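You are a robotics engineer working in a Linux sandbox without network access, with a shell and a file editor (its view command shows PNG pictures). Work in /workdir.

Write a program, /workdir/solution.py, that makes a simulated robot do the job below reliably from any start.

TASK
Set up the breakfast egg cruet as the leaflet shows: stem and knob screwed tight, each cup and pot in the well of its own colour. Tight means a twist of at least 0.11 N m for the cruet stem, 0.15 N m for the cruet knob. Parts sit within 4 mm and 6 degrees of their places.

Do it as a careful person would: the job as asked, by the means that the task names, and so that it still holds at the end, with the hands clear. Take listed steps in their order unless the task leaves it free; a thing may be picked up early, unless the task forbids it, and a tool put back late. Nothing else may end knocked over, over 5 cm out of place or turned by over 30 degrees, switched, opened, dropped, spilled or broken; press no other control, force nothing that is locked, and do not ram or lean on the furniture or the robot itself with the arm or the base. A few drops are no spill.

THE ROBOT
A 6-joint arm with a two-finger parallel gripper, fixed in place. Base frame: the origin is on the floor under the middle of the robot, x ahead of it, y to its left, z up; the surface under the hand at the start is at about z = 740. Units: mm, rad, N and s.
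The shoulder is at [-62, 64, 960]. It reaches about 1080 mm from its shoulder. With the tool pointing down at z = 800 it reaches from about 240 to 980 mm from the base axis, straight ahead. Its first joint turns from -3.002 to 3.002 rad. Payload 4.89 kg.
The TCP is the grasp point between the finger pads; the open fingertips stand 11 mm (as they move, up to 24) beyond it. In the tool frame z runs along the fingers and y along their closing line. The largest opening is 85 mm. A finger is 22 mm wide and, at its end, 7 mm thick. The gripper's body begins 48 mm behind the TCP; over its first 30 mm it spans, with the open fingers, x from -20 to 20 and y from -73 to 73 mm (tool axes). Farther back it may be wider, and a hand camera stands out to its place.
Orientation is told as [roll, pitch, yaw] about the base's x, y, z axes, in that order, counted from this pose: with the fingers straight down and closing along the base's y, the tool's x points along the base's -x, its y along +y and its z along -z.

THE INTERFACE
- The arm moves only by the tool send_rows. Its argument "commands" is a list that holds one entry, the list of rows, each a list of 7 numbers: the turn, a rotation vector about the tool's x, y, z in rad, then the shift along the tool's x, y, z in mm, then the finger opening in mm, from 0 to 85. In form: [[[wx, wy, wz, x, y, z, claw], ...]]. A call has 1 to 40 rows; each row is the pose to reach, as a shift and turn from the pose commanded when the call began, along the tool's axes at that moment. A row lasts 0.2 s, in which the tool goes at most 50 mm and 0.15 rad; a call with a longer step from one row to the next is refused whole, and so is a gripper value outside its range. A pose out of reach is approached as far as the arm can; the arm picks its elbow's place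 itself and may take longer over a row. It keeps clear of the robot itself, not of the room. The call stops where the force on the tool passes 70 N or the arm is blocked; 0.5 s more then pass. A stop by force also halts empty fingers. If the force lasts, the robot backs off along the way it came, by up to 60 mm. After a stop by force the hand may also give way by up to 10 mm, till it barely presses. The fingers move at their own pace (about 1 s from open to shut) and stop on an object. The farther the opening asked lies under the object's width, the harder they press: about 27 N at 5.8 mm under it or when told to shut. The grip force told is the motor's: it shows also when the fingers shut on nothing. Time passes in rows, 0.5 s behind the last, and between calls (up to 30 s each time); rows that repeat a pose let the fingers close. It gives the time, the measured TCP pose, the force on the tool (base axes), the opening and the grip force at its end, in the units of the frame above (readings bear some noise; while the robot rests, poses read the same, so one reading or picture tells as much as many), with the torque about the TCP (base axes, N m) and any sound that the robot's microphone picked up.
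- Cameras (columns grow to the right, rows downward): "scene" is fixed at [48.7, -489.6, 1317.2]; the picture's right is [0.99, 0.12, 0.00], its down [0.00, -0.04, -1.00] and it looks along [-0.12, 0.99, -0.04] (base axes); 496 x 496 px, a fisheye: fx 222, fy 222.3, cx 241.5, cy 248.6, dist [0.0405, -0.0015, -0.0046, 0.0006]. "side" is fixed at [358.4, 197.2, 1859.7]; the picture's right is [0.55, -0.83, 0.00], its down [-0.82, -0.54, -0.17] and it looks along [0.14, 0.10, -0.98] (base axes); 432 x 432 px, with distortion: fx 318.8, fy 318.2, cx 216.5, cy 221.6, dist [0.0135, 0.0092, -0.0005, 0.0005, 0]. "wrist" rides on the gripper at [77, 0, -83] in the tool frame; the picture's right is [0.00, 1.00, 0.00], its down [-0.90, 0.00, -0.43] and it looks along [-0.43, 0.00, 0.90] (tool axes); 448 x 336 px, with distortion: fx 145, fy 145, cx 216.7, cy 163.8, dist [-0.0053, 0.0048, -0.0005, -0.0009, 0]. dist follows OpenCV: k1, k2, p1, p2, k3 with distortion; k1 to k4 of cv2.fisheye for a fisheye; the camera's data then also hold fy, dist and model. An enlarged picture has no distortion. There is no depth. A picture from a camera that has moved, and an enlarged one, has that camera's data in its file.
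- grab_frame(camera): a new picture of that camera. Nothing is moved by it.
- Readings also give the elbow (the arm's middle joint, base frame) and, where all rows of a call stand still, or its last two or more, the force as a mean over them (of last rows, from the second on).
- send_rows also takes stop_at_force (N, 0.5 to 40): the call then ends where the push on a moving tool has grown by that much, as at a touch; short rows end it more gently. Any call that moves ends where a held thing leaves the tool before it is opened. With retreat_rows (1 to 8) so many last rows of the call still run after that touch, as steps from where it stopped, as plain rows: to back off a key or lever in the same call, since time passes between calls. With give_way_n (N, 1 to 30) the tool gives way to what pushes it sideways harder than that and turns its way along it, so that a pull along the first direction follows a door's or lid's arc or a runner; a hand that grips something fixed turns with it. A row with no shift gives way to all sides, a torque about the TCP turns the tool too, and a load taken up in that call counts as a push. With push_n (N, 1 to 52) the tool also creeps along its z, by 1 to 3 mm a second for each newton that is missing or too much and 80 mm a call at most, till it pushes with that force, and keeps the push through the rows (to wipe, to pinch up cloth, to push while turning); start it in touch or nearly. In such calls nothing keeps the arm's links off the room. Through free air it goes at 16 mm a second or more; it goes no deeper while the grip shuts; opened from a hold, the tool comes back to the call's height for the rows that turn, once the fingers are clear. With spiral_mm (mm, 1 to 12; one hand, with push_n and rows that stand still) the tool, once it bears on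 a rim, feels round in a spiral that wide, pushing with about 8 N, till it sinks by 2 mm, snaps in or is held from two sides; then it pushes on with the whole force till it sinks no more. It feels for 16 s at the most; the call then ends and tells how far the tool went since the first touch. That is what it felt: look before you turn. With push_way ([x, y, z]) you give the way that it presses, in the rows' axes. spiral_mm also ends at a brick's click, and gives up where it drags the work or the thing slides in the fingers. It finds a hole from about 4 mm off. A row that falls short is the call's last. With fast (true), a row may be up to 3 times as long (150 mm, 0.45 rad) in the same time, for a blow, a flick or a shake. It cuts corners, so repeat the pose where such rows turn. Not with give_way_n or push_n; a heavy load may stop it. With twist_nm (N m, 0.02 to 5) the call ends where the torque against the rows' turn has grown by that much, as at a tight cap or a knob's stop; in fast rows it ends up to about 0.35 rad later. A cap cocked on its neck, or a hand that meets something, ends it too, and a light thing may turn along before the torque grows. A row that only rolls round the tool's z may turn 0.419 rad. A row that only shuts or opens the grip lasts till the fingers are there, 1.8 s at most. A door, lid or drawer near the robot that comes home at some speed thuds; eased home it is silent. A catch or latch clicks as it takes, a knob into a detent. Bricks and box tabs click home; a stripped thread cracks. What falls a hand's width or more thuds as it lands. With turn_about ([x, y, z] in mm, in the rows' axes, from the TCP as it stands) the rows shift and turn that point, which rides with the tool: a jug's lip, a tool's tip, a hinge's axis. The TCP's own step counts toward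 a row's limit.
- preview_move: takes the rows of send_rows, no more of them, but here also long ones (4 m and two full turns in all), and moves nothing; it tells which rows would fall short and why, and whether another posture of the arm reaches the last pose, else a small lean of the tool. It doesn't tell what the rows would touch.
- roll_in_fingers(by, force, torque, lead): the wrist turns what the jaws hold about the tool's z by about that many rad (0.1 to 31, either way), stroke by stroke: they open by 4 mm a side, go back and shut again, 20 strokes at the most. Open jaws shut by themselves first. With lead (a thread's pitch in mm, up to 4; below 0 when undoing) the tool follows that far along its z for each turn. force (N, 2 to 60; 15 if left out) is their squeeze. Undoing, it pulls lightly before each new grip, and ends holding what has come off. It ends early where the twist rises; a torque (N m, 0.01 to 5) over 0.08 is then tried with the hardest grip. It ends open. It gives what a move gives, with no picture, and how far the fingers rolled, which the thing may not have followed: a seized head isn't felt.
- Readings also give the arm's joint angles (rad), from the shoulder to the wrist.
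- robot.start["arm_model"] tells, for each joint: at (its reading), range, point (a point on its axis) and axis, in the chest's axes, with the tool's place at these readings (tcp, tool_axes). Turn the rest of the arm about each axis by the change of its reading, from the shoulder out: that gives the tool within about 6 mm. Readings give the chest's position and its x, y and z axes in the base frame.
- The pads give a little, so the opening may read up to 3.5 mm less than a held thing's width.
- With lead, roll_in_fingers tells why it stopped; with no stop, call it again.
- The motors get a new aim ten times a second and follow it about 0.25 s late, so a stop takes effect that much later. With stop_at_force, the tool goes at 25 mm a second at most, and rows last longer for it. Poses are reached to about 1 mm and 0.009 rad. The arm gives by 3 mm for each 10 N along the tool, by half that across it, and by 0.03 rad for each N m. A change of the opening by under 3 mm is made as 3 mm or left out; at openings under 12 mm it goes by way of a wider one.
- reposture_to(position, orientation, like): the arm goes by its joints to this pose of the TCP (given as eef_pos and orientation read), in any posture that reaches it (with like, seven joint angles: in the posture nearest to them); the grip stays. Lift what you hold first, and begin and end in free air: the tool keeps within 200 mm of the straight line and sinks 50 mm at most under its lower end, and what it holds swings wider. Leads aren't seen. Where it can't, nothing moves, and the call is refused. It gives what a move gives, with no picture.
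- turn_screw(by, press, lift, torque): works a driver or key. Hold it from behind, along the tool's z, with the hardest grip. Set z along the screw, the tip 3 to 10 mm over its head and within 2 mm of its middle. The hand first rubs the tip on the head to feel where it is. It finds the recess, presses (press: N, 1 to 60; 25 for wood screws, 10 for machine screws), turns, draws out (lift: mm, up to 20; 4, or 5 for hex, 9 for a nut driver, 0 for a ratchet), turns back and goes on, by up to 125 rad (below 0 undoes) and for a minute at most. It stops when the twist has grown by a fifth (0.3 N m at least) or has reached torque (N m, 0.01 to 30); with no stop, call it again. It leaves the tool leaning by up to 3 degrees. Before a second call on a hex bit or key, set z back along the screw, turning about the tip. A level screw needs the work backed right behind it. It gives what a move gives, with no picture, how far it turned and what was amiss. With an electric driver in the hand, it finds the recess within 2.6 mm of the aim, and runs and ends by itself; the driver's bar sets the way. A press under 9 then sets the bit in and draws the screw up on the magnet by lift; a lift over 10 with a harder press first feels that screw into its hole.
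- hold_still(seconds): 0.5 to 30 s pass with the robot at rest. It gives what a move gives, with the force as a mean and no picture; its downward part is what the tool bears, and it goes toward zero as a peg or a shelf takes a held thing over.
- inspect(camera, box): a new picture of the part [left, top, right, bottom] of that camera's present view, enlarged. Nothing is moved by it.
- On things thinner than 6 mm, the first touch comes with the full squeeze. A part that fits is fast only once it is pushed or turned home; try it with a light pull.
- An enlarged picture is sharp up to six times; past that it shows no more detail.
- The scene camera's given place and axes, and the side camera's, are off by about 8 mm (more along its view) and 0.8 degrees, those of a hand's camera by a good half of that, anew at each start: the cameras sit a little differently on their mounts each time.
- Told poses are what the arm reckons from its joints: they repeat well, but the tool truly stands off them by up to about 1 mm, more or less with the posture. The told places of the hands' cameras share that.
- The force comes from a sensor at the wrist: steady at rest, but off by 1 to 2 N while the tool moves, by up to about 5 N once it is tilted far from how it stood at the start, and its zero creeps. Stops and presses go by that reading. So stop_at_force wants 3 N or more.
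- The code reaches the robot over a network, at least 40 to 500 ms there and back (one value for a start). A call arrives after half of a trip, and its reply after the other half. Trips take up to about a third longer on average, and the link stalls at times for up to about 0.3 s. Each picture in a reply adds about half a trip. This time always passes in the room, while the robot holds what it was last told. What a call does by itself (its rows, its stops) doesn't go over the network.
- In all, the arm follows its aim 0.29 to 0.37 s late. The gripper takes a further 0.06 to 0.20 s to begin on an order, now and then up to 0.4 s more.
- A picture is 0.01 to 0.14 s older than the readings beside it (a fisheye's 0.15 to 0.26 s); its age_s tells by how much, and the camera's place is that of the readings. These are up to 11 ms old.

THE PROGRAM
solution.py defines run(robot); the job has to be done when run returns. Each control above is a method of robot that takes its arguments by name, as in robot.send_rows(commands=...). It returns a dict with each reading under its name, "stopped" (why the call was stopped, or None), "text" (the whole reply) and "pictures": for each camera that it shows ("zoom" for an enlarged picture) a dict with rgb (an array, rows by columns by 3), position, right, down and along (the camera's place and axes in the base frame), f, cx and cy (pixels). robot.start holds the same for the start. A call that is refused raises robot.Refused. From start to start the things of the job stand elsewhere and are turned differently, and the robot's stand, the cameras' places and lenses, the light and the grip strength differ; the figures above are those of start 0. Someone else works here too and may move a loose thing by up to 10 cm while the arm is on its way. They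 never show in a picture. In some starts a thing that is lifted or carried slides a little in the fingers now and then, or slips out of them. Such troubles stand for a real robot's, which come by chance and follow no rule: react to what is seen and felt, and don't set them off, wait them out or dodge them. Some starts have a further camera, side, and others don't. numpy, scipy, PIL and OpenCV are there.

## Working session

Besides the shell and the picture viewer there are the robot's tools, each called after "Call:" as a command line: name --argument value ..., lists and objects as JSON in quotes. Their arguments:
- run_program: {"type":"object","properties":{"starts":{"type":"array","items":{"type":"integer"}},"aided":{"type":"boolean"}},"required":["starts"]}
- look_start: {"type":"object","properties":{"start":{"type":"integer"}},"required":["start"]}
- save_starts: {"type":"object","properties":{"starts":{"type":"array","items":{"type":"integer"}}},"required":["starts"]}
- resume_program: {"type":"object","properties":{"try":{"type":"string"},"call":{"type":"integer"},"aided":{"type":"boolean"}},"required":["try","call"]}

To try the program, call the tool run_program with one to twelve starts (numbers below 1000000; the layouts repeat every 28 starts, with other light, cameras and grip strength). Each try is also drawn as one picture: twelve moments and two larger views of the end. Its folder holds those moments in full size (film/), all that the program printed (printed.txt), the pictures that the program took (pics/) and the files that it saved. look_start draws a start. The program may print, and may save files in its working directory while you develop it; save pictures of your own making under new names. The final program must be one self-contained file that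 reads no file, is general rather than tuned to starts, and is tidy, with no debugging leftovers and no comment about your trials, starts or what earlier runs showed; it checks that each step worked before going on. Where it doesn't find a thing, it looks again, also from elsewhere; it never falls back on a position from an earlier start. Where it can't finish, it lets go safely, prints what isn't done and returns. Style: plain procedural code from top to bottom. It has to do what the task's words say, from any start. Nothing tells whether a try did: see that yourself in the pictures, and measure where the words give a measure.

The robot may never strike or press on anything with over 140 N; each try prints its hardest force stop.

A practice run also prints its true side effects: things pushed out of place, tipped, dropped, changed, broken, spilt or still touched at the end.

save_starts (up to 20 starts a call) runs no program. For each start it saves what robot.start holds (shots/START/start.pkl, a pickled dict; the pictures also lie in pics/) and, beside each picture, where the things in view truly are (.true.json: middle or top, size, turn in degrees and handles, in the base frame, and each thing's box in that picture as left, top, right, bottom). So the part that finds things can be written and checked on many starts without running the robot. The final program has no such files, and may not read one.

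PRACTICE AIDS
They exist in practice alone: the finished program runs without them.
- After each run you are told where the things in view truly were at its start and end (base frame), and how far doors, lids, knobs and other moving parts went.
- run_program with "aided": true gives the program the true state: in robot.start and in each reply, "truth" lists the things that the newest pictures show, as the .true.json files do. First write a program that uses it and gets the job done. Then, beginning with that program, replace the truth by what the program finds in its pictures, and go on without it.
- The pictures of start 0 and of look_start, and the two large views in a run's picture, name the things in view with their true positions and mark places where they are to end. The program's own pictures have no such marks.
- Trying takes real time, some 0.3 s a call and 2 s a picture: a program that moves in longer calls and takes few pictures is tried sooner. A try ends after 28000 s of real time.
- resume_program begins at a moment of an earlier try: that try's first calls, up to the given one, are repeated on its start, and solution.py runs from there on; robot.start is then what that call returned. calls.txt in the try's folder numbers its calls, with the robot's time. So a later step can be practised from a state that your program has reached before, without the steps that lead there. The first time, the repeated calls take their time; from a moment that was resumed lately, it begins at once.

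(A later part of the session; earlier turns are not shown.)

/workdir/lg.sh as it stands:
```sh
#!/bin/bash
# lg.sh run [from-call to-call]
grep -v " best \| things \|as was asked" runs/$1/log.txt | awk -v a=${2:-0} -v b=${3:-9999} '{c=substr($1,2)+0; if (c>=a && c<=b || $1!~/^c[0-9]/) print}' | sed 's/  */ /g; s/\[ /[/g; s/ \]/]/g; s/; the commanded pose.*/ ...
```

Call:
run_program --starts '[112,113,114,115,116,117,118,119,120,121]' --aided true

```text
start 112: the program ran to its end; ended at 2064 s after 741 calls; force stops 0; side effects: none; picture: runs/024_start112/film.png
truly, at the start (base frame, mm): cruet base middle [450.0, 327.0, 755.0], turned -53.0 degrees; spoon ring middle [890.0, 212.0, 750.0], turned 164.0 degrees; red egg cup middle [243.0, 508.0, 763.0], turned 47.0 degrees; boiled egg middle [734.0, -16.0, 768.0], turned 37.0 degrees; egg spoon middle [372.0, 724.0, 812.0], turned -68.0 degrees; yellow egg cup middle [288.0, 795.0, 763.0], turned 148.0 degrees; boiled egg middle [670.0, 343.0, 768.0], turned -127.0 degrees; egg spoon middle [393.0, 674.0, 812.0], turned -68.0 degrees; green egg cup middle [294.0, 598.0, 763.0], turned 51.0 degrees; boiled egg middle [574.0, 124.0, 768.0], turned -102.0 degrees; egg spoon middle [413.0, 624.0, 812.0], turned -68.0 degrees; blue egg cup middle [614.0, 424.0, 763.0], turned -117.0 degrees; boiled egg middle [852.0, 47.0, 768.0], turned 40.0 degrees; egg spoon middle [434.0, 574.0, 812.0], turned -68.0 degrees; salt pot middle [156.0, 474.0, 770.0], turned 99.0 degrees; pepper pot middle [527.0, 780.0, 770.0], turned -124.0 degrees
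truly, at the end (base frame, mm): cruet base middle [449.0, 327.0, 755.0], turned -53.0 degrees; spoon ring middle [450.0, 327.0, 858.0], turned -142.0 degrees; red egg cup middle [375.0, 344.0, 773.0], turned 0.0 degrees; boiled egg middle [375.0, 344.0, 804.0], turned 62.0 degrees; egg spoon middle [429.0, 354.0, 844.0], turned -144.0 degrees; yellow egg cup middle [444.0, 252.0, 773.0], turned 148.0 degrees; boiled egg middle [524.0, 312.0, 804.0], turned 10.0 degrees; egg spoon middle [476.0, 348.0, 844.0], turned 129.0 degrees; green egg cup middle [455.0, 403.0, 773.0], turned -84.0 degrees; boiled egg middle [444.0, 252.0, 804.0], turned -37.0 degrees; egg spoon middle [413.0, 624.0, 812.0], turned -68.0 degrees; blue egg cup middle [524.0, 311.0, 773.0], turned -179.0 degrees; boiled egg middle [285.0, 538.0, 768.0], turned 90.0 degrees; egg spoon middle [434.0, 574.0, 812.0], turned -68.0 degrees; salt pot middle [380.0, 420.0, 780.0], turned 99.0 degrees; pepper pot middle [518.0, 234.0, 780.0], turned -118.0 degrees
Trouble with the ring: it slipped out of the fingers.
Trouble with the blue cup: it slipped out of the fingers.
Trouble with the black pot: it slipped out of the fingers.
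Trouble with the egg: it slipped out of the fingers.
Trouble with the spoon: it slipped out of the fingers.
ch(job, part)
  File "solution.py", line 1482, in approach
    if not confirm(job, part):
           ~~~~~~~^^^^^^^^^^^
  File "solution.py", line 1246, in confirm
    owner = max(rivals, key=lambda other: likeness(found, other) + 0.01 * (other is part))
ValueError: max() iterable argument is empty

start 113: the program ran to its end; ended at 2933 s after 883 calls; force stops 0; side effects: none; picture: runs/024_start113/film.png
truly, at the start (base frame, mm): cruet base middle [537.0, 265.0, 755.0], turned -44.0 degrees; spoon ring middle [878.0, 195.0, 750.0], turned -51.0 degrees; red egg cup middle [532.0, 536.0, 763.0], turned -130.0 degrees; boiled egg middle [751.0, 286.0, 768.0], turned 144.0 degrees; egg spoon middle [350.0, 714.0, 812.0], turned -63.0 degrees; yellow egg cup middle [321.0, 431.0, 763.0], turned 179.0 degrees; boiled egg middle [817.0, 17.0, 768.0], turned 132.0 degrees; egg spoon middle [375.0, 666.0, 812.0], turned -63.0 degrees; green egg cup middle [439.0, 446.0, 763.0], turned -74.0 degrees; boiled egg middle [941.0, 131.0, 768.0], turned -48.0 degrees; egg spoon middle [399.0, 618.0, 812.0], turned -63.0 degrees; blue egg cup middle [706.0, 372.0, 763.0], turned -114.0 degrees; boiled egg middle [977.0, 55.0, 768.0], turned -59.0 degrees; egg spoon middle [424.0, 570.0, 812.0], turned -63.0 degrees; salt pot middle [161.0, 420.0, 770.0], turned -130.0 degrees; pepper pot middle [229.0, 551.0, 770.0], turned 145.0 degrees
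truly, at the end (base frame, mm): cruet base middle [536.0, 266.0, 755.0], turned -45.0 degrees; spoon ring middle [536.0, 266.0, 858.0], turned -45.0 degrees; red egg cup middle [459.0, 272.0, 773.0], turned -152.0 degrees; boiled egg middle [267.0, 538.0, 768.0], turned 159.0 degrees; egg spoon middle [511.0, 290.0, 844.0], turned -135.0 degrees; yellow egg cup middle [542.0, 190.0, 773.0], turned -151.0 degrees; boiled egg middle [530.0, 342.0, 804.0], turned 70.0 degrees; egg spoon middle [559.0, 290.0, 844.0], turned 143.0 degrees; green egg cup middle [530.0, 343.0, 773.0], turned -180.0 degrees; boiled egg middle [460.0, 271.0, 804.0], turned -32.0 degrees; egg spoon middle [399.0, 618.0, 812.0], turned -63.0 degrees; blue egg cup middle [612.0, 261.0, 773.0], turned 17.0 degrees; boiled egg middle [543.0, 190.0, 804.0], turned 29.0 degrees; egg spoon middle [424.0, 570.0, 812.0], turned -63.0 degrees; salt pot middle [453.0, 347.0, 780.0], turned -167.0 degrees; pepper pot middle [619.0, 185.0, 780.0], turned 163.0 degrees
Trouble with the stem: it slipped out of the fingers.
Trouble with the knob: it slipped out of the fingers.
Trouble with the black pot: it slipped out of the fingers.
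Trouble with the egg: it slipped out of the fingers.
Trouble with the spoon: it slipped out of the fingers.
ch(job, part)
  File "solution.py", line 1482, in approach
    if not confirm(job, part):
           ~~~~~~~^^^^^^^^^^^
  File "solution.py", line 1246, in confirm
    owner = max(rivals, key=lambda other: likeness(found, other) + 0.01 * (other is part))
ValueError: max() iterable argument is empty

start 114: the program ran to its end; ended at 1839 s after 749 calls; force stops 0; side effects: none; picture: runs/024_start114/film.png
truly, at the start (base frame, mm): cruet base middle [514.0, 442.0, 755.0], turned 44.0 degrees; spoon ring middle [991.0, 322.0, 750.0], turned -85.0 degrees; red egg cup middle [283.0, 367.0, 763.0], turned -157.0 degrees; boiled egg middle [820.0, 424.0, 768.0], turned -135.0 degrees; egg spoon middle [421.0, 792.0, 812.0], turned -46.0 degrees; yellow egg cup middle [371.0, 518.0, 763.0], turned 25.0 degrees; boiled egg middle [943.0, 188.0, 768.0], turned 117.0 degrees; egg spoon middle [459.0, 753.0, 812.0], turned -46.0 degrees; green egg cup middle [522.0, 855.0, 763.0], turned 32.0 degrees; boiled egg middle [582.0, 257.0, 768.0], turned -102.0 degrees; egg spoon middle [496.0, 714.0, 812.0], turned -46.0 degrees; blue egg cup middle [313.0, 620.0, 763.0], turned 21.0 degrees; boiled egg middle [910.0, 124.0, 768.0], turned 120.0 degrees; egg spoon middle [534.0, 675.0, 812.0], turned -46.0 degrees; salt pot middle [223.0, 574.0, 770.0], turned 70.0 degrees; pepper pot middle [597.0, 624.0, 770.0], turned -76.0 degrees
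truly, at the end (base frame, mm): cruet base middle [513.0, 442.0, 755.0], turned 44.0 degrees; spoon ring middle [513.0, 441.0, 858.0], turned -47.0 degrees; red egg cup middle [507.0, 366.0, 773.0], turned -127.0 degrees; boiled egg middle [589.0, 447.0, 804.0], turned 6.0 degrees; egg spoon middle [538.0, 465.0, 844.0], turned 134.0 degrees; yellow egg cup middle [589.0, 447.0, 773.0], turned 145.0 degrees; boiled egg middle [519.0, 517.0, 804.0], turned 41.0 degrees; egg spoon middle [489.0, 467.0, 844.0], turned -136.0 degrees; green egg cup middle [436.0, 437.0, 773.0], turned -48.0 degrees; boiled egg middle [319.0, 548.0, 768.0], turned -94.0 degrees; egg spoon middle [488.0, 418.0, 844.0], turned -46.0 degrees; blue egg cup middle [519.0, 518.0, 773.0], turned -113.0 degrees; boiled egg middle [436.0, 437.0, 804.0], turned 142.0 degrees; egg spoon middle [536.0, 416.0, 844.0], turned 63.0 degrees; salt pot middle [430.0, 360.0, 780.0], turned 40.0 degrees; pepper pot middle [596.0, 523.0, 780.0], turned -57.0 degrees
Trouble with the stem: it slipped out of the fingers.
Trouble with the green cup: it slipped out of the fingers.
Trouble with the black pot: it slipped out of the fingers.
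Trouble with the egg: it slipped out of the fingers.
Trouble with the spoon: it slipped out of the fingers.
Trouble with the spoon: it slipped out of the fingers.
ch(job, part)
  File "solution.py", line 1482, in approach
    if not confirm(job, part):
           ~~~~~~~^^^^^^^^^^^
  File "solution.py", line 1246, in confirm
    owner = max(rivals, key=lambda other: likeness(found, other) + 0.01 * (other is part))
ValueError: max() iterable argument is empty

start 115: the program ran to its end; ended at 3147 s after 1062 calls; force stops 0; side effects: none; picture: runs/024_start115/film.png
truly, at the start (base frame, mm): cruet base middle [490.0, 216.0, 755.0], turned -20.0 degrees; spoon ring middle [986.0, 174.0, 750.0], turned -18.0 degrees; red egg cup middle [654.0, 448.0, 763.0], turned -88.0 degrees; boiled egg middle [720.0, 400.0, 768.0], turned -75.0 degrees; egg spoon middle [450.0, 621.0, 812.0], turned -44.0 degrees; yellow egg cup middle [371.0, 419.0, 763.0], turned 122.0 degrees; boiled egg middle [721.0, 247.0, 768.0], turned 39.0 degrees; egg spoon middle [488.0, 583.0, 812.0], turned -44.0 degrees; green egg cup middle [303.0, 611.0, 763.0], turned -138.0 degrees; boiled egg middle [653.0, 50.0, 768.0], turned -67.0 degrees; egg spoon middle [527.0, 545.0, 812.0], turned -44.0 degrees; blue egg cup middle [510.0, 684.0, 763.0], turned 22.0 degrees; boiled egg middle [658.0, 299.0, 768.0], turned 146.0 degrees; egg spoon middle [565.0, 507.0, 812.0], turned -44.0 degrees; salt pot middle [402.0, 531.0, 770.0], turned 112.0 degrees; pepper pot middle [598.0, 364.0, 770.0], turned 65.0 degrees
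truly, at the end (base frame, mm): cruet base middle [488.0, 215.0, 755.0], turned -20.0 degrees; spoon ring middle [488.0, 216.0, 858.0], turned 70.0 degrees; red egg cup middle [418.0, 188.0, 773.0], turned 76.0 degrees; boiled egg middle [526.0, 148.0, 804.0], turned -1.0 degrees; egg spoon middle [456.0, 227.0, 844.0], turned -110.0 degrees; yellow egg cup middle [526.0, 148.0, 773.0], turned -179.0 degrees; boiled egg middle [723.0, 245.0, 768.0], turned 46.0 degrees; egg spoon middle [500.0, 248.0, 844.0], turned 159.0 degrees; green egg cup middle [507.0, 446.0, 763.0], turned 153.0 degrees; boiled egg middle [418.0, 189.0, 804.0], turned -60.0 degrees; egg spoon middle [477.0, 183.0, 844.0], turned -20.0 degrees; blue egg cup middle [560.0, 242.0, 773.0], turned -9.0 degrees; boiled egg middle [561.0, 242.0, 804.0], turned -127.0 degrees; egg spoon middle [520.0, 204.0, 844.0], turned 70.0 degrees; salt pot middle [379.0, 256.0, 780.0], turned 89.0 degrees; pepper pot middle [597.0, 175.0, 780.0], turned 51.0 degrees
Trouble with the stem: it slipped out of the fingers.
Trouble with the stem: it slipped out of the fingers.
Trouble with the ring: it slipped out of the fingers.
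Trouble with the red cup: it slipped out of the fingers.
Trouble with the green cup: it slipped out of the fingers.
Trouble with the green cup: it was not found.
Trouble with the green cup: it was not found.
Trouble with the blue cup: it slipped out of the fingers.
Trouble putting a part down: it slipped out of the fingers.
Trouble with the spoon: it slipped out of the fingers.
Not done: green cup, egg.

start 116: the program ran to its end; ended at 1974 s after 804 calls; force stops 0; side effects: none; picture: runs/024_start116/film.png
truly, at the start (base frame, mm): cruet base middle [504.0, 276.0, 755.0], turned -143.0 degrees; spoon ring middle [881.0, 246.0, 750.0], turned 56.0 degrees; red egg cup middle [321.0, 454.0, 763.0], turned -93.0 degrees; boiled egg middle [844.0, 153.0, 768.0], turned 132.0 degrees; egg spoon middle [336.0, 735.0, 812.0], turned -56.0 degrees; yellow egg cup middle [201.0, 523.0, 763.0], turned 57.0 degrees; boiled egg middle [520.0, 86.0, 768.0], turned 149.0 degrees; egg spoon middle [366.0, 690.0, 812.0], turned -56.0 degrees; green egg cup middle [427.0, 434.0, 763.0], turned -37.0 degrees; boiled egg middle [867.0, 27.0, 768.0], turned 33.0 degrees; egg spoon middle [397.0, 646.0, 812.0], turned -56.0 degrees; blue egg cup middle [112.0, 550.0, 763.0], turned 139.0 degrees; boiled egg middle [939.0, 147.0, 768.0], turned 139.0 degrees; egg spoon middle [427.0, 601.0, 812.0], turned -56.0 degrees; salt pot middle [549.0, 784.0, 770.0], turned 30.0 degrees; pepper pot middle [135.0, 412.0, 770.0], turned -142.0 degrees
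truly, at the end (base frame, mm): cruet base middle [504.0, 275.0, 755.0], turned -143.0 degrees; spoon ring middle [504.0, 275.0, 858.0], turned 129.0 degrees; red egg cup middle [521.0, 349.0, 773.0], turned 135.0 degrees; boiled egg middle [488.0, 201.0, 804.0], turned -161.0 degrees; egg spoon middle [530.0, 297.0, 844.0], turned 127.0 degrees; yellow egg cup middle [427.0, 280.0, 773.0], turned -3.0 degrees; boiled egg middle [581.0, 271.0, 804.0], turned -45.0 degrees; egg spoon middle [482.0, 302.0, 844.0], turned -143.0 degrees; green egg cup middle [580.0, 270.0, 773.0], turned 145.0 degrees; boiled egg middle [521.0, 350.0, 804.0], turned -37.0 degrees; egg spoon middle [477.0, 254.0, 844.0], turned -52.0 degrees; blue egg cup middle [489.0, 201.0, 773.0], turned 124.0 degrees; boiled egg middle [426.0, 280.0, 804.0], turned 152.0 degrees; egg spoon middle [525.0, 248.0, 844.0], turned 37.0 degrees; salt pot middle [597.0, 346.0, 780.0], turned -8.0 degrees; pepper pot middle [412.0, 205.0, 780.0], turned 166.0 degrees
Trouble with the stem: it slipped out of the fingers.
Trouble with the knob: it slipped out of the fingers.
Trouble with the yellow cup: it slipped out of the fingers.
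Trouble with the green cup: it slipped out of the fingers.
Trouble with the egg: it slipped out of the fingers.
Trouble with the spoon: it slipped out of the fingers.
The cruet is set up.

start 117: the program ran to its end; ended at 1353 s after 631 calls; force stops 0; side effects: none; picture: runs/024_start117/film.png
truly, at the start (base frame, mm): cruet base middle [605.0, -280.0, 755.0], turned -90.0 degrees; spoon ring middle [778.0, -734.0, 750.0], turned -50.0 degrees; red egg cup middle [610.0, -58.0, 763.0], turned 12.0 degrees; boiled egg middle [407.0, -454.0, 768.0], turned -91.0 degrees; egg spoon middle [894.0, 42.0, 812.0], turned -119.0 degrees; yellow egg cup middle [721.0, 235.0, 763.0], turned -162.0 degrees; boiled egg middle [490.0, -519.0, 768.0], turned -90.0 degrees; egg spoon middle [867.0, -5.0, 812.0], turned -119.0 degrees; green egg cup middle [741.0, -211.0, 763.0], turned -143.0 degrees; boiled egg middle [578.0, -746.0, 768.0], turned -65.0 degrees; egg spoon middle [841.0, -52.0, 812.0], turned -119.0 degrees; blue egg cup middle [700.0, -90.0, 763.0], turned 83.0 degrees; boiled egg middle [506.0, -605.0, 768.0], turned -167.0 degrees; egg spoon middle [814.0, -99.0, 812.0], turned -119.0 degrees; salt pot middle [437.0, -43.0, 770.0], turned 71.0 degrees; pepper pot middle [730.0, 111.0, 770.0], turned 29.0 degrees
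truly, at the end (base frame, mm): cruet base middle [605.0, -279.0, 755.0], turned -90.0 degrees; spoon ring middle [605.0, -279.0, 858.0], turned -90.0 degrees; red egg cup middle [555.0, -222.0, 773.0], turned -3.0 degrees; boiled egg middle [556.0, -338.0, 804.0], turned 15.0 degrees; egg spoon middle [606.0, -244.0, 844.0], turned 180.0 degrees; yellow egg cup middle [556.0, -337.0, 773.0], turned -135.0 degrees; boiled egg middle [653.0, -336.0, 804.0], turned 77.0 degrees; egg spoon middle [639.0, -279.0, 844.0], turned 90.0 degrees; green egg cup middle [655.0, -221.0, 773.0], turned 137.0 degrees; boiled egg middle [636.0, -9.0, 768.0], turned 3.0 degrees; egg spoon middle [570.0, -278.0, 844.0], turned -104.0 degrees; blue egg cup middle [654.0, -336.0, 773.0], turned -142.0 degrees; boiled egg middle [655.0, -221.0, 804.0], turned 133.0 degrees; egg spoon middle [814.0, -99.0, 812.0], turned -119.0 degrees; salt pot middle [604.0, -163.0, 780.0], turned 76.0 degrees; pepper pot middle [604.0, -395.0, 780.0], turned -22.0 degrees
Trouble with the green cup: it slipped out of the fingers.
Trouble with the white pot: it slipped out of the fingers.
Trouble with the egg: it slipped out of the fingers.
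Trouble with the egg: it slipped out of the fingers.
Trouble with the spoon: it slipped out of the fingers.
ch(job, part)
  File "solution.py", line 1482, in approach
    if not confirm(job, part):
           ~~~~~~~^^^^^^^^^^^
  File "solution.py", line 1246, in confirm
    owner = max(rivals, key=lambda other: likeness(found, other) + 0.01 * (other is part))
ValueError: max() iterable argument is empty

start 118: the program did not end by itself; ended at 10510 s after 3660 calls; force stops 0; side effects: none; picture: runs/024_start118/film.png
truly, at the start (base frame, mm): cruet base middle [580.0, 331.0, 755.0], turned -46.0 degrees; spoon ring middle [691.0, 454.0, 750.0], turned 54.0 degrees; red egg cup middle [601.0, 514.0, 763.0], turned 2.0 degrees; boiled egg middle [1045.0, 222.0, 768.0], turned -73.0 degrees; egg spoon middle [443.0, 725.0, 812.0], turned -51.0 degrees; yellow egg cup middle [559.0, 786.0, 763.0], turned 46.0 degrees; boiled egg middle [803.0, -105.0, 768.0], turned -88.0 degrees; egg spoon middle [477.0, 684.0, 812.0], turned -51.0 degrees; green egg cup middle [362.0, 621.0, 763.0], turned -42.0 degrees; boiled egg middle [982.0, 181.0, 768.0], turned 89.0 degrees; egg spoon middle [512.0, 642.0, 812.0], turned -51.0 degrees; blue egg cup middle [240.0, 465.0, 763.0], turned 138.0 degrees; boiled egg middle [801.0, 343.0, 768.0], turned -122.0 degrees; egg spoon middle [546.0, 600.0, 812.0], turned -51.0 degrees; salt pot middle [306.0, 783.0, 770.0], turned -142.0 degrees; pepper pot middle [320.0, 407.0, 770.0], turned -3.0 degrees
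truly, at the end (base frame, mm): cruet base middle [580.0, 330.0, 755.0], turned -46.0 degrees; spoon ring middle [581.0, 330.0, 858.0], turned 43.0 degrees; red egg cup middle [504.0, 337.0, 773.0], turned -18.0 degrees; boiled egg middle [505.0, 336.0, 804.0], turned -63.0 degrees; egg spoon middle [557.0, 355.0, 844.0], turned -136.0 degrees; yellow egg cup middle [585.0, 254.0, 773.0], turned 25.0 degrees; boiled egg middle [577.0, 407.0, 804.0], turned -141.0 degrees; egg spoon middle [606.0, 353.0, 844.0], turned 153.0 degrees; green egg cup middle [577.0, 407.0, 773.0], turned -163.0 degrees; boiled egg middle [636.0, 277.0, 779.0], turned 114.0 degrees; egg spoon middle [604.0, 305.0, 844.0], turned 45.0 degrees; blue egg cup middle [658.0, 324.0, 773.0], turned 92.0 degrees; boiled egg middle [659.0, 324.0, 804.0], turned 23.0 degrees; egg spoon middle [505.0, 648.0, 830.0], turned 41.0 degrees; salt pot middle [499.0, 414.0, 780.0], turned -178.0 degrees; pepper pot middle [661.0, 246.0, 780.0], turned 86.0 degrees
Trouble with the red cup: it slipped out of the fingers.
Trouble with the yellow cup: it slipped out of the fingers.
Trouble with the black pot: it slipped out of the fingers.
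Trouble with the egg: it slipped out of the fingers.
Trouble with the spoon: it slipped out of the fingers.
Trouble with the egg: the blue cup is not where it was.
Trouble with the yellow cup: it was not found.
Trouble with the yellow cup: it was not found.
Trouble with the spoon: it slipped out of the fingers.

start 119: the program ran to its end; ended at 2725 s after 1058 calls; force stops 0; side effects: none; picture: runs/024_start119/film.png
truly, at the start (base frame, mm): cruet base middle [541.0, 211.0, 755.0], turned -134.0 degrees; spoon ring middle [846.0, 276.0, 750.0], turned -34.0 degrees; red egg cup middle [525.0, 423.0, 763.0], turned 116.0 degrees; boiled egg middle [690.0, -3.0, 768.0], turned 161.0 degrees; egg spoon middle [366.0, 638.0, 812.0], turned -24.0 degrees; yellow egg cup middle [394.0, 338.0, 763.0], turned -42.0 degrees; boiled egg middle [600.0, 35.0, 768.0], turned -72.0 degrees; egg spoon middle [416.0, 616.0, 812.0], turned -24.0 degrees; green egg cup middle [240.0, 469.0, 763.0], turned -131.0 degrees; boiled egg middle [777.0, 357.0, 768.0], turned 175.0 degrees; egg spoon middle [465.0, 594.0, 812.0], turned -24.0 degrees; blue egg cup middle [335.0, 443.0, 763.0], turned -24.0 degrees; boiled egg middle [835.0, 54.0, 768.0], turned -34.0 degrees; egg spoon middle [515.0, 572.0, 812.0], turned -24.0 degrees; salt pot middle [309.0, 561.0, 770.0], turned 139.0 degrees; pepper pot middle [427.0, 471.0, 770.0], turned 49.0 degrees
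truly, at the end (base frame, mm): cruet base middle [541.0, 212.0, 755.0], turned -134.0 degrees; spoon ring middle [540.0, 211.0, 858.0], turned -45.0 degrees; red egg cup middle [545.0, 289.0, 773.0], turned 18.0 degrees; boiled egg middle [464.0, 205.0, 804.0], turned -177.0 degrees; egg spoon middle [564.0, 235.0, 844.0], turned 135.0 degrees; yellow egg cup middle [465.0, 204.0, 773.0], turned -134.0 degrees; boiled egg middle [546.0, 289.0, 804.0], turned 3.0 degrees; egg spoon middle [516.0, 235.0, 844.0], turned -134.0 degrees; green egg cup middle [617.0, 219.0, 773.0], turned -28.0 degrees; boiled egg middle [449.0, 422.0, 768.0], turned -160.0 degrees; egg spoon middle [516.0, 187.0, 844.0], turned -44.0 degrees; blue egg cup middle [537.0, 136.0, 773.0], turned -1.0 degrees; boiled egg middle [616.0, 219.0, 804.0], turned -17.0 degrees; egg spoon middle [563.0, 187.0, 844.0], turned 47.0 degrees; salt pot middle [619.0, 295.0, 780.0], turned 101.0 degrees; pepper pot middle [459.0, 128.0, 780.0], turned 21.0 degrees
Trouble with the ring: it slipped out of the fingers.
Trouble putting a part down: it slipped out of the fingers.
Trouble putting a part down: the hand has no room there.
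Trouble putting a part down: the hand has no room there.
Trouble putting a part down: the hand has no room there.
Trouble putting a part down: the hand has no room there.
Trouble putting a part down: the hand has no room there.
Trouble putting a part down: the hand has no room there.
Trouble putting a part down: the hand has no room there.
Trouble putting a part down: the hand has no room there.
Trouble putting a part down: the hand has no room there.
Trouble putting a part down: the hand has no room there.
Trouble putting a part down: the hand has no room there.
Trouble putting a part down: the hand has no room there.
Trouble putting a part down: the hand has no room there.
Trouble putting a part down: the hand has no room there.
Trouble putting a part down: the hand has no room there.
Trouble putting a part down: the hand has no room there.
Trouble putting a part down: the hand has no room there.
Trouble putting a part down: the hand has no room there.
Trouble putting a part down: the hand has no room there.
Trouble putting a part down: the hand has no room there.
Trouble putting a part down: the hand has no room there.
Trouble putting a part down: the hand has no room there.
Trouble putting a part down: the hand has no room there.
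Trouble putting a part down: the hand has no room there.
Trouble putting a part down: the hand has no room there.
Trouble putting a part down: the hand has no room there.
Trouble putting a part down: the hand has no room there.
Trouble putting a part down: the hand has no room there.
Trouble with the yellow cup: it slipped out of the fingers.
Trouble with the green cup: it slipped out of the fingers.
Trouble with the black pot: it slipped out of the fingers.
Trouble with the spoon: it slipped out of the fingers.
ch(job, part)
  File "solution.py", line 1482, in approach
    if not confirm(job, part):
           ~~~~~~~^^^^^^^^^^^
  File "solution.py", line 1246, in confirm
    owner = max(rivals, key=lambda other: likeness(found, other) + 0.01 * (other is part))
ValueError: max() iterable argument is empty

start 120: the program ran to its end; ended at 4549 s after 1766 calls; force stops 2, the hardest at 70 N; side effects: none; picture: runs/024_start120/film.png
truly, at the start (base frame, mm): cruet base middle [612.0, 348.0, 755.0], turned 40.0 degrees; spoon ring middle [1048.0, 336.0, 750.0], turned -57.0 degrees; red egg cup middle [387.0, 775.0, 763.0], turned -39.0 degrees; boiled egg middle [696.0, 202.0, 768.0], turned -26.0 degrees; egg spoon middle [497.0, 782.0, 812.0], turned -45.0 degrees; yellow egg cup middle [640.0, 815.0, 763.0], turned -77.0 degrees; boiled egg middle [984.0, 210.0, 768.0], turned 131.0 degrees; egg spoon middle [536.0, 744.0, 812.0], turned -45.0 degrees; green egg cup middle [569.0, 516.0, 763.0], turned 77.0 degrees; boiled egg middle [1091.0, 241.0, 768.0], turned 166.0 degrees; egg spoon middle [574.0, 706.0, 812.0], turned -45.0 degrees; blue egg cup middle [382.0, 522.0, 763.0], turned 71.0 degrees; boiled egg middle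 [706.0, 92.0, 768.0], turned -167.0 degrees; egg spoon middle [612.0, 668.0, 812.0], turned -45.0 degrees; salt pot middle [286.0, 799.0, 770.0], turned -122.0 degrees; pepper pot middle [435.0, 592.0, 770.0], turned -174.0 degrees
truly, at the end (base frame, mm): cruet base middle [613.0, 347.0, 755.0], turned 40.0 degrees; spoon ring middle [612.0, 347.0, 858.0], turned -51.0 degrees; red egg cup middle [602.0, 272.0, 773.0], turned -23.0 degrees; boiled egg middle [696.0, 202.0, 768.0], turned -26.0 degrees; egg spoon middle [592.0, 374.0, 844.0], turned -164.0 degrees; yellow egg cup middle [689.0, 345.0, 773.0], turned 51.0 degrees; boiled egg middle [537.0, 350.0, 804.0], turned 147.0 degrees; egg spoon middle [480.0, 535.0, 746.0], turned -73.0 degrees; green egg cup middle [537.0, 349.0, 773.0], turned 64.0 degrees; boiled egg middle [601.0, 272.0, 804.0], turned 146.0 degrees; egg spoon middle [585.0, 325.0, 844.0], turned -50.0 degrees; blue egg cup middle [359.0, 446.0, 763.0], turned 67.0 degrees; boiled egg middle [689.0, 346.0, 804.0], turned -9.0 degrees; egg spoon middle [633.0, 320.0, 844.0], turned 39.0 degrees; salt pot middle [523.0, 273.0, 780.0], turned -175.0 degrees; pepper pot middle [702.0, 420.0, 780.0], turned 164.0 degrees
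e blue cup: it slipped out of the fingers.
Trouble putting a part down: the hand has no room there.
Trouble putting a part down: the hand has no room there.
Trouble putting a part down: the hand has no room there.
Trouble putting a part down: the hand has no room there.
Trouble putting a part down: the hand has no room there.
Trouble putting a part down: the hand has no room there.
Trouble putting a part down: the hand has no room there.
Trouble putting a part down: the hand has no room there.
Trouble putting a part down: the hand has no room there.
Trouble putting a part down: the hand has no room there.
Trouble putting a part down: the hand has no room there.
Trouble putting a part down: the hand has no room there.
Trouble putting a part down: the hand has no room there.
Trouble putting a part down: the hand has no room there.
Trouble putting a part down: the hand has no room there.
Trouble putting a part down: the hand has no room there.
Trouble putting a part down: the hand has no room there.
Trouble putting a part down: the hand has no room there.
Trouble putting a part down: the hand has no room there.
Trouble putting a part down: the hand has no room there.
Trouble putting a part down: the hand has no room there.
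Trouble putting a part down: the hand has no room there.
Trouble putting a part down: the hand has no room there.
Trouble putting a part down: the hand has no room there.
Trouble putting a part down: the hand has no room there.
Trouble putting a part down: the hand has no room there.
Trouble putting a part down: the hand has no room there.
Trouble putting a part down: the hand has no room there.
Trouble with the egg: it slipped out of the fingers.
Trouble with the egg: it slipped out of the fingers.
Trouble with the egg: it slipped out of the fingers.
Trouble with the spoon: it slipped out of the fingers.
Trouble with the spoon: it slipped out of the fingers.
Trouble putting a part down: it slipped out of the fingers.
Trouble putting a part down: the hand met something on its way.
Trouble putting a part down: the hand met something on its way.
Trouble with the spoon: the hand has no room there.
Trouble with the spoon: the hand has no room there.
Trouble with the spoon: the hand has no room there.
Trouble with the spoon: the hand has no room there.
Trouble with the spoon: the hand has no room there.
Trouble with the spoon: the hand has no room there.
Trouble putting a part down: it slipped out of the fingers.
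Not done: blue cup, egg, spoon.

start 121: the program ran to its end; ended at 3581 s after 1285 calls; force stops 0; side effects: none; picture: runs/024_start121/film.png
truly, at the start (base frame, mm): cruet base middle [431.0, 333.0, 755.0], turned -30.0 degrees; spoon ring middle [815.0, 363.0, 750.0], turned -65.0 degrees; red egg cup middle [215.0, 729.0, 763.0], turned -178.0 degrees; boiled egg middle [622.0, 387.0, 768.0], turned 34.0 degrees; egg spoon middle [331.0, 747.0, 812.0], turned -45.0 degrees; yellow egg cup middle [409.0, 816.0, 763.0], turned 8.0 degrees; boiled egg middle [790.0, 92.0, 768.0], turned -147.0 degrees; egg spoon middle [369.0, 709.0, 812.0], turned -45.0 degrees; green egg cup middle [340.0, 557.0, 763.0], turned -37.0 degrees; boiled egg middle [874.0, 259.0, 768.0], turned 51.0 degrees; egg spoon middle [407.0, 671.0, 812.0], turned -45.0 degrees; blue egg cup middle [541.0, 496.0, 763.0], turned 171.0 degrees; boiled egg middle [560.0, 46.0, 768.0], turned 124.0 degrees; egg spoon middle [446.0, 633.0, 812.0], turned -45.0 degrees; salt pot middle [56.0, 609.0, 770.0], turned 136.0 degrees; pepper pot middle [264.0, 526.0, 770.0], turned -175.0 degrees
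truly, at the end (base frame, mm): 
t down: the hand has no room there.
Trouble putting a part down: the hand has no room there.
Trouble putting a part down: the hand has no room there.
Trouble putting a part down: the hand has no room there.
Trouble putting a part down: the hand has no room there.
Trouble putting a part down: the hand has no room there.
Trouble putting a part down: the hand has no room there.
Trouble putting a part down: the hand has no room there.
Trouble with the red cup: it slipped out of the fingers.
Trouble with the red cup: it slid in the fingers.
Trouble putting a part down: it slipped out of the fingers.
Trouble putting a part down: the hand has no room there.
Trouble putting a part down: the hand has no room there.
Trouble putting a part down: the hand has no room there.
Trouble putting a part down: the hand has no room there.
Trouble putting a part down: the hand has no room there.
Trouble putting a part down: the hand has no room there.
Trouble putting a part down: the hand has no room there.
Trouble putting a part down: the hand has no room there.
Trouble putting a part down: the hand has no room there.
Trouble putting a part down: the hand has no room there.
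Trouble putting a part down: the hand has no room there.
Trouble putting a part down: the hand has no room there.
Trouble putting a part down: the hand has no room there.
Trouble putting a part down: the hand has no room there.
Trouble putting a part down: the hand has no room there.
Trouble putting a part down: the hand has no room there.
Trouble putting a part down: the hand has no room there.
Trouble putting a part down: the hand has no room there.
Trouble putting a part down: the hand has no room there.
Trouble putting a part down: the hand has no room there.
Trouble putting a part down: the hand has no room there.
Trouble putting a part down: the hand has no room there.
Trouble putting a part down: the hand has no room there.
Trouble putting a part down: the hand has no room there.
Trouble with the yellow cup: it slipped out of the fingers.
Trouble with the white pot: it slipped out of the fingers.
Trouble with the spoon: it slipped out of the fingers.
Trouble with the spoon: it slipped out of the fingers.
ch(job, part)
  File "solution.py", line 1482, in approach
    if not confirm(job, part):
           ~~~~~~~^^^^^^^^^^^
  File "solution.py", line 1246, in confirm
    owner = max(rivals, key=lambda other: likeness(found, other) + 0.01 * (other is part))
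ValueError: max() iterable argument is empty
```

```bash
cd /workdir; for s in 112 113 114 117; do echo "== $s"; grep -n "INJECTED.*spoon" runs/024_start$s/log.txt | head -3 | cut -c1-120; a=$(grep "INJECTED.*spoon" runs/024_start$s/log.txt | tail -1 | awk '{print substr($1,2)}'); ./lg.sh 024_start$s $a | grep -v "reviewed\|board\|close2\|close3\|^ \|Traceback" | head -14; done; grep "end;" runs/024*/log.txt | cut -c1-100
```

```text
== 112
343:c664 t1918 INJECTED lower spoon [477.69 349.32 879.3 ] 0.00 
c664 t1918 INJECTED lower spoon [477.69 349.32 879.3] 0.00 
c664 t1918 LOST spoon 0.00 [477.3 346.7 1043.5 -0.93 0.21] 
c664 t1918 STUCK spoon it slipped out of the fingers 
c722 t1985 hanging <head [477.2 347.9 785.9] yaw 128.9 s 0.62> #177 
c722 t1985 close spoon <spoon [477.2 347.9 785.9] yaw 128.9 s 0.77> 0.34 #178 | [-1.1 -0.3 0.1] tilt 0 yaw 129.0
c722 t1985 making room egg 
c724 t2018 confirm egg <egg [456.3 403.9 776.6] yaw 126.5 s 0.83> [0.44 -0.33 0.09] [0.17 0.28 -0.42] #181 | [-1.3 -0.9 -0.3] tilt 0 yaw -30.0
c727 t2027 closed egg Grip(height=20, width=42, skew=0) 41.20 [-0.24 -0.21 -0.08 0 0] [-0.6 2.1 0.7] False 
c728 t2027 taken egg <egg [456.1 403.7 776.6] yaw 126.5 s 0.53> [-0.14 0.02 0] #182 | [-0.1 -0.7 -0.3] tilt 0 yaw -30.0
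c729 t2030 draw out [0 0 0 0 0] 14.00 
c732 t2040 hold egg 41.20 0.53 [0 0 0] 0.88 [0 0.3 0.8] #183 | [-0.8 -0.5 -0.3] tilt 0 yaw 90.0
c736 t2050 lowered egg 0.36 [0.55 0.55 0.36 0 0] [-0.6 2.4 -1.3] 41.20 
c738 t2054 making room green cup 
c741 t2063 confirm green cup <cup [456 403.5 749.8] yaw 126.5 s 0.63> [0.12 -0.69 -0.2] [-0.2 -0.3 -0.57] #184 | [-1 -0.5 0.2] tilt 0 yaw -84.0
== 113
374:c808 t2772 INJECTED lower spoon [559.82 291.5  879.2 ] 0.00 
c808 t2772 INJECTED lower spoon [559.82 291.5 879.2] 0.00 
c808 t2772 LOST spoon 0.00 [558.9 290.6 1042.5 -0.77 0.2] 
c808 t2772 STUCK spoon it slipped out of the fingers 
c866 t2850 hanging <head [558.8 290.5 785.8] yaw 140.3 s 0.55> #195 
c866 t2850 close spoon <spoon [558.8 290.5 785.8] yaw 140.3 s 0.70> 0.11 #196 | [0.1 -0.5 0.2] tilt 0 yaw 143.0
c866 t2850 making room egg 
c868 t2886 confirm egg <egg [612.7 262.6 776.5] yaw 135.3 s 0.99> [1.26 2 0.1] [0.17 0.27 -0.34] #199 | [0.3 -0.6 -0.2] tilt 0 yaw 121.0
c871 t2895 closed egg Grip(height=20, width=42, skew=0) 40.30 [-0.15 -0.53 -0.07 0 0] [-0.2 -0.2 0.4] False 
c872 t2895 taken egg <egg [611.8 262.1 776.5] yaw 135.3 s 0.34> [1.04 0.23 0] #200 | [1.2 -0.1 -0.2] tilt 0 yaw 121.0
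c873 t2899 draw out [0 0 0 0 0] 14.61 
c876 t2908 hold egg 40.30 0.39 [0 0.2 0] 0.58 [0 -0.1 -0.9] #201 | [1.2 1.1 -0.7] tilt 0 yaw 159.0
c878 t2916 lowered egg 0.83 [0.73 0.89 0.83 0 0] [0 -0.7 0.6] 40.30 
c880 t2920 making room blue cup 
c883 t2932 confirm blue cup <cup [612.7 260.8 749.9] yaw 135.3 s 0.58> [1.22 0.19 -0.06] [-0.11 -0.14 0.42] #202 | [-0.7 0.2 0.1] tilt 0 yaw 17.0
== 114
251:c486 t1267 INJECTED travel spoon [495.2  643.76 847.1 ] 0.00 
341:c666 t1706 INJECTED lower spoon [536.2  415.25 879.8 ] 0.00 
c666 t1706 INJECTED lower spoon [536.2 415.25 879.8] 0.00 
c666 t1706 LOST spoon 0.00 [535.1 414.7 1042.8 0.77 0.21] 
c666 t1706 STUCK spoon it slipped out of the fingers 
c731 t1763 hanging <head [534.3 414.6 786.1] yaw 57.7 s 0.35> #179 
c731 t1763 close spoon <spoon [535.4 416.9 786] yaw 62.0 s 0.67> 0.17 #180 | [0.5 -0.8 0] tilt 0 yaw 63.0
c731 t1763 making room egg 
c734 t1801 confirm egg <egg [506.3 366.2 776.4] yaw 44.4 s 0.87> [0.06 0.29 0.05] [0.23 0.27 -0.37] #183 | [0.7 -0.2 -0.1] tilt 0 yaw -49.0
c737 t1809 closed egg Grip(height=20, width=42, skew=0) 41.60 [0.24 0.11 0.09 0 0] [-0.7 0.1 1.1] False 
c738 t1809 taken egg <egg [506.5 365.9 776.4] yaw 44.4 s 0.66> [0.31 0.01 0] #184 | [-0.5 0.1 -0.1] tilt 0 yaw -49.0
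c739 t1812 draw out [0 0 0 0 0] 13.46 
c742 t1820 hold egg 41.60 0.62 [0 0.1 0] 0.78 [0 0.1 0.4] #185 | [0.3 0.4 -0.5] tilt 0 yaw -94.0
c744 t1826 lowered egg 0.55 [0.75 1.16 0.55 0 0] [-0.6 0.2 0.9] 41.60 
c746 t1830 making room red cup 
c749 t1839 confirm red cup <cup [507 366 750.1] yaw 44.4 s 0.71> [0.74 0.05 0.17] [-0.4 0.81 -0.31] #186 | [0 0 -0.1] tilt 0 yaw -127.0
== 117
279:c553 t1242 INJECTED lower spoon [ 569.88 -279.09  879.3 ] 0.00 
c553 t1242 INJECTED lower spoon [569.88 -279.09 879.3] 0.00 
c553 t1242 LOST spoon 0.00 [570.7 -278.3 1043 -1.58 0.22] 
c553 t1242 STUCK spoon it slipped out of the fingers 
c614 t1286 hanging <head [570.3 -278.2 785.9] yaw -104.6 s 0.73> #149 
c614 t1286 close spoon <spoon [570.3 -278.2 785.9] yaw -104.6 s 0.88> 0.07 #150 | [-0.3 0.2 0.1] tilt 0 yaw -104.0
c614 t1286 making room egg 
c616 t1321 confirm egg <egg [554.8 -221.2 776.4] yaw 90.0 s 0.84> [0.75 0.31 0.03] [0.21 0.22 -0.29] #153 | [0.2 -0.8 -0.1] tilt 0 yaw -35.0
c619 t1329 closed egg Grip(height=20, width=42, skew=0) 40.70 [0.46 0.42 0.2 0 0] [1.6 0.3 1.3] False 
c620 t1329 taken egg <egg [555.2 -220.5 776.4] yaw 90.0 s 0.68> [0.29 0.05 0] #154 | [0.8 -0.5 -0.1] tilt 0 yaw -35.0
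c621 t1331 draw out [0 0 0 0 0] 14.02 
c624 t1337 hold egg 40.70 0.86 [0 0 0] 0.89 [0 0 0.3] #155 | [1.5 -0.4 -0.6] tilt 0 yaw 3.0
c627 t1344 lowered egg 0.48 [0.18 -0.29 0.48 0 0] [1.8 -0.4 1.4] 40.70 
c629 t1347 making room red cup 
c631 t1353 confirm red cup <cup [554.4 -221.4 749.7] yaw 90.0 s 0.60> [0.34 0.11 -0.17] [-0.4 0.81 -0.3] #156 | [0.6 -0.6 0.3] tilt 0 yaw -3.0
runs/024_start112/log.txt:c741 t2063 end; real seconds 5611.00 cpu 367.14 
runs/024_start113/log.txt:c883 t2932 end; real seconds 7055.93 cpu 659.43 
runs/024_start114/log.txt:c749 t1839 end; real seconds 5057.82 cpu 337.56 
runs/024_start115/log.txt:c1062 t3147 end; real seconds 7933.27 cpu 732.11 
runs/024_start116/log.txt:c804 t1974 end; real seconds 5247.45 cpu 289.55 
runs/024_start117/log.txt:c631 t1353 end; real seconds 3831.11 cpu 208.73 
runs/024_start119/log.txt:c1058 t2724 end; real seconds 6520.71 cpu 554.07 
runs/024_start120/log.txt:c1766 t4549 end; real seconds 11594.42 cpu 1411.55 
runs/024_start121/log.txt:c1285 t3581 end; real seconds 8831.21 cpu 803.19 
```

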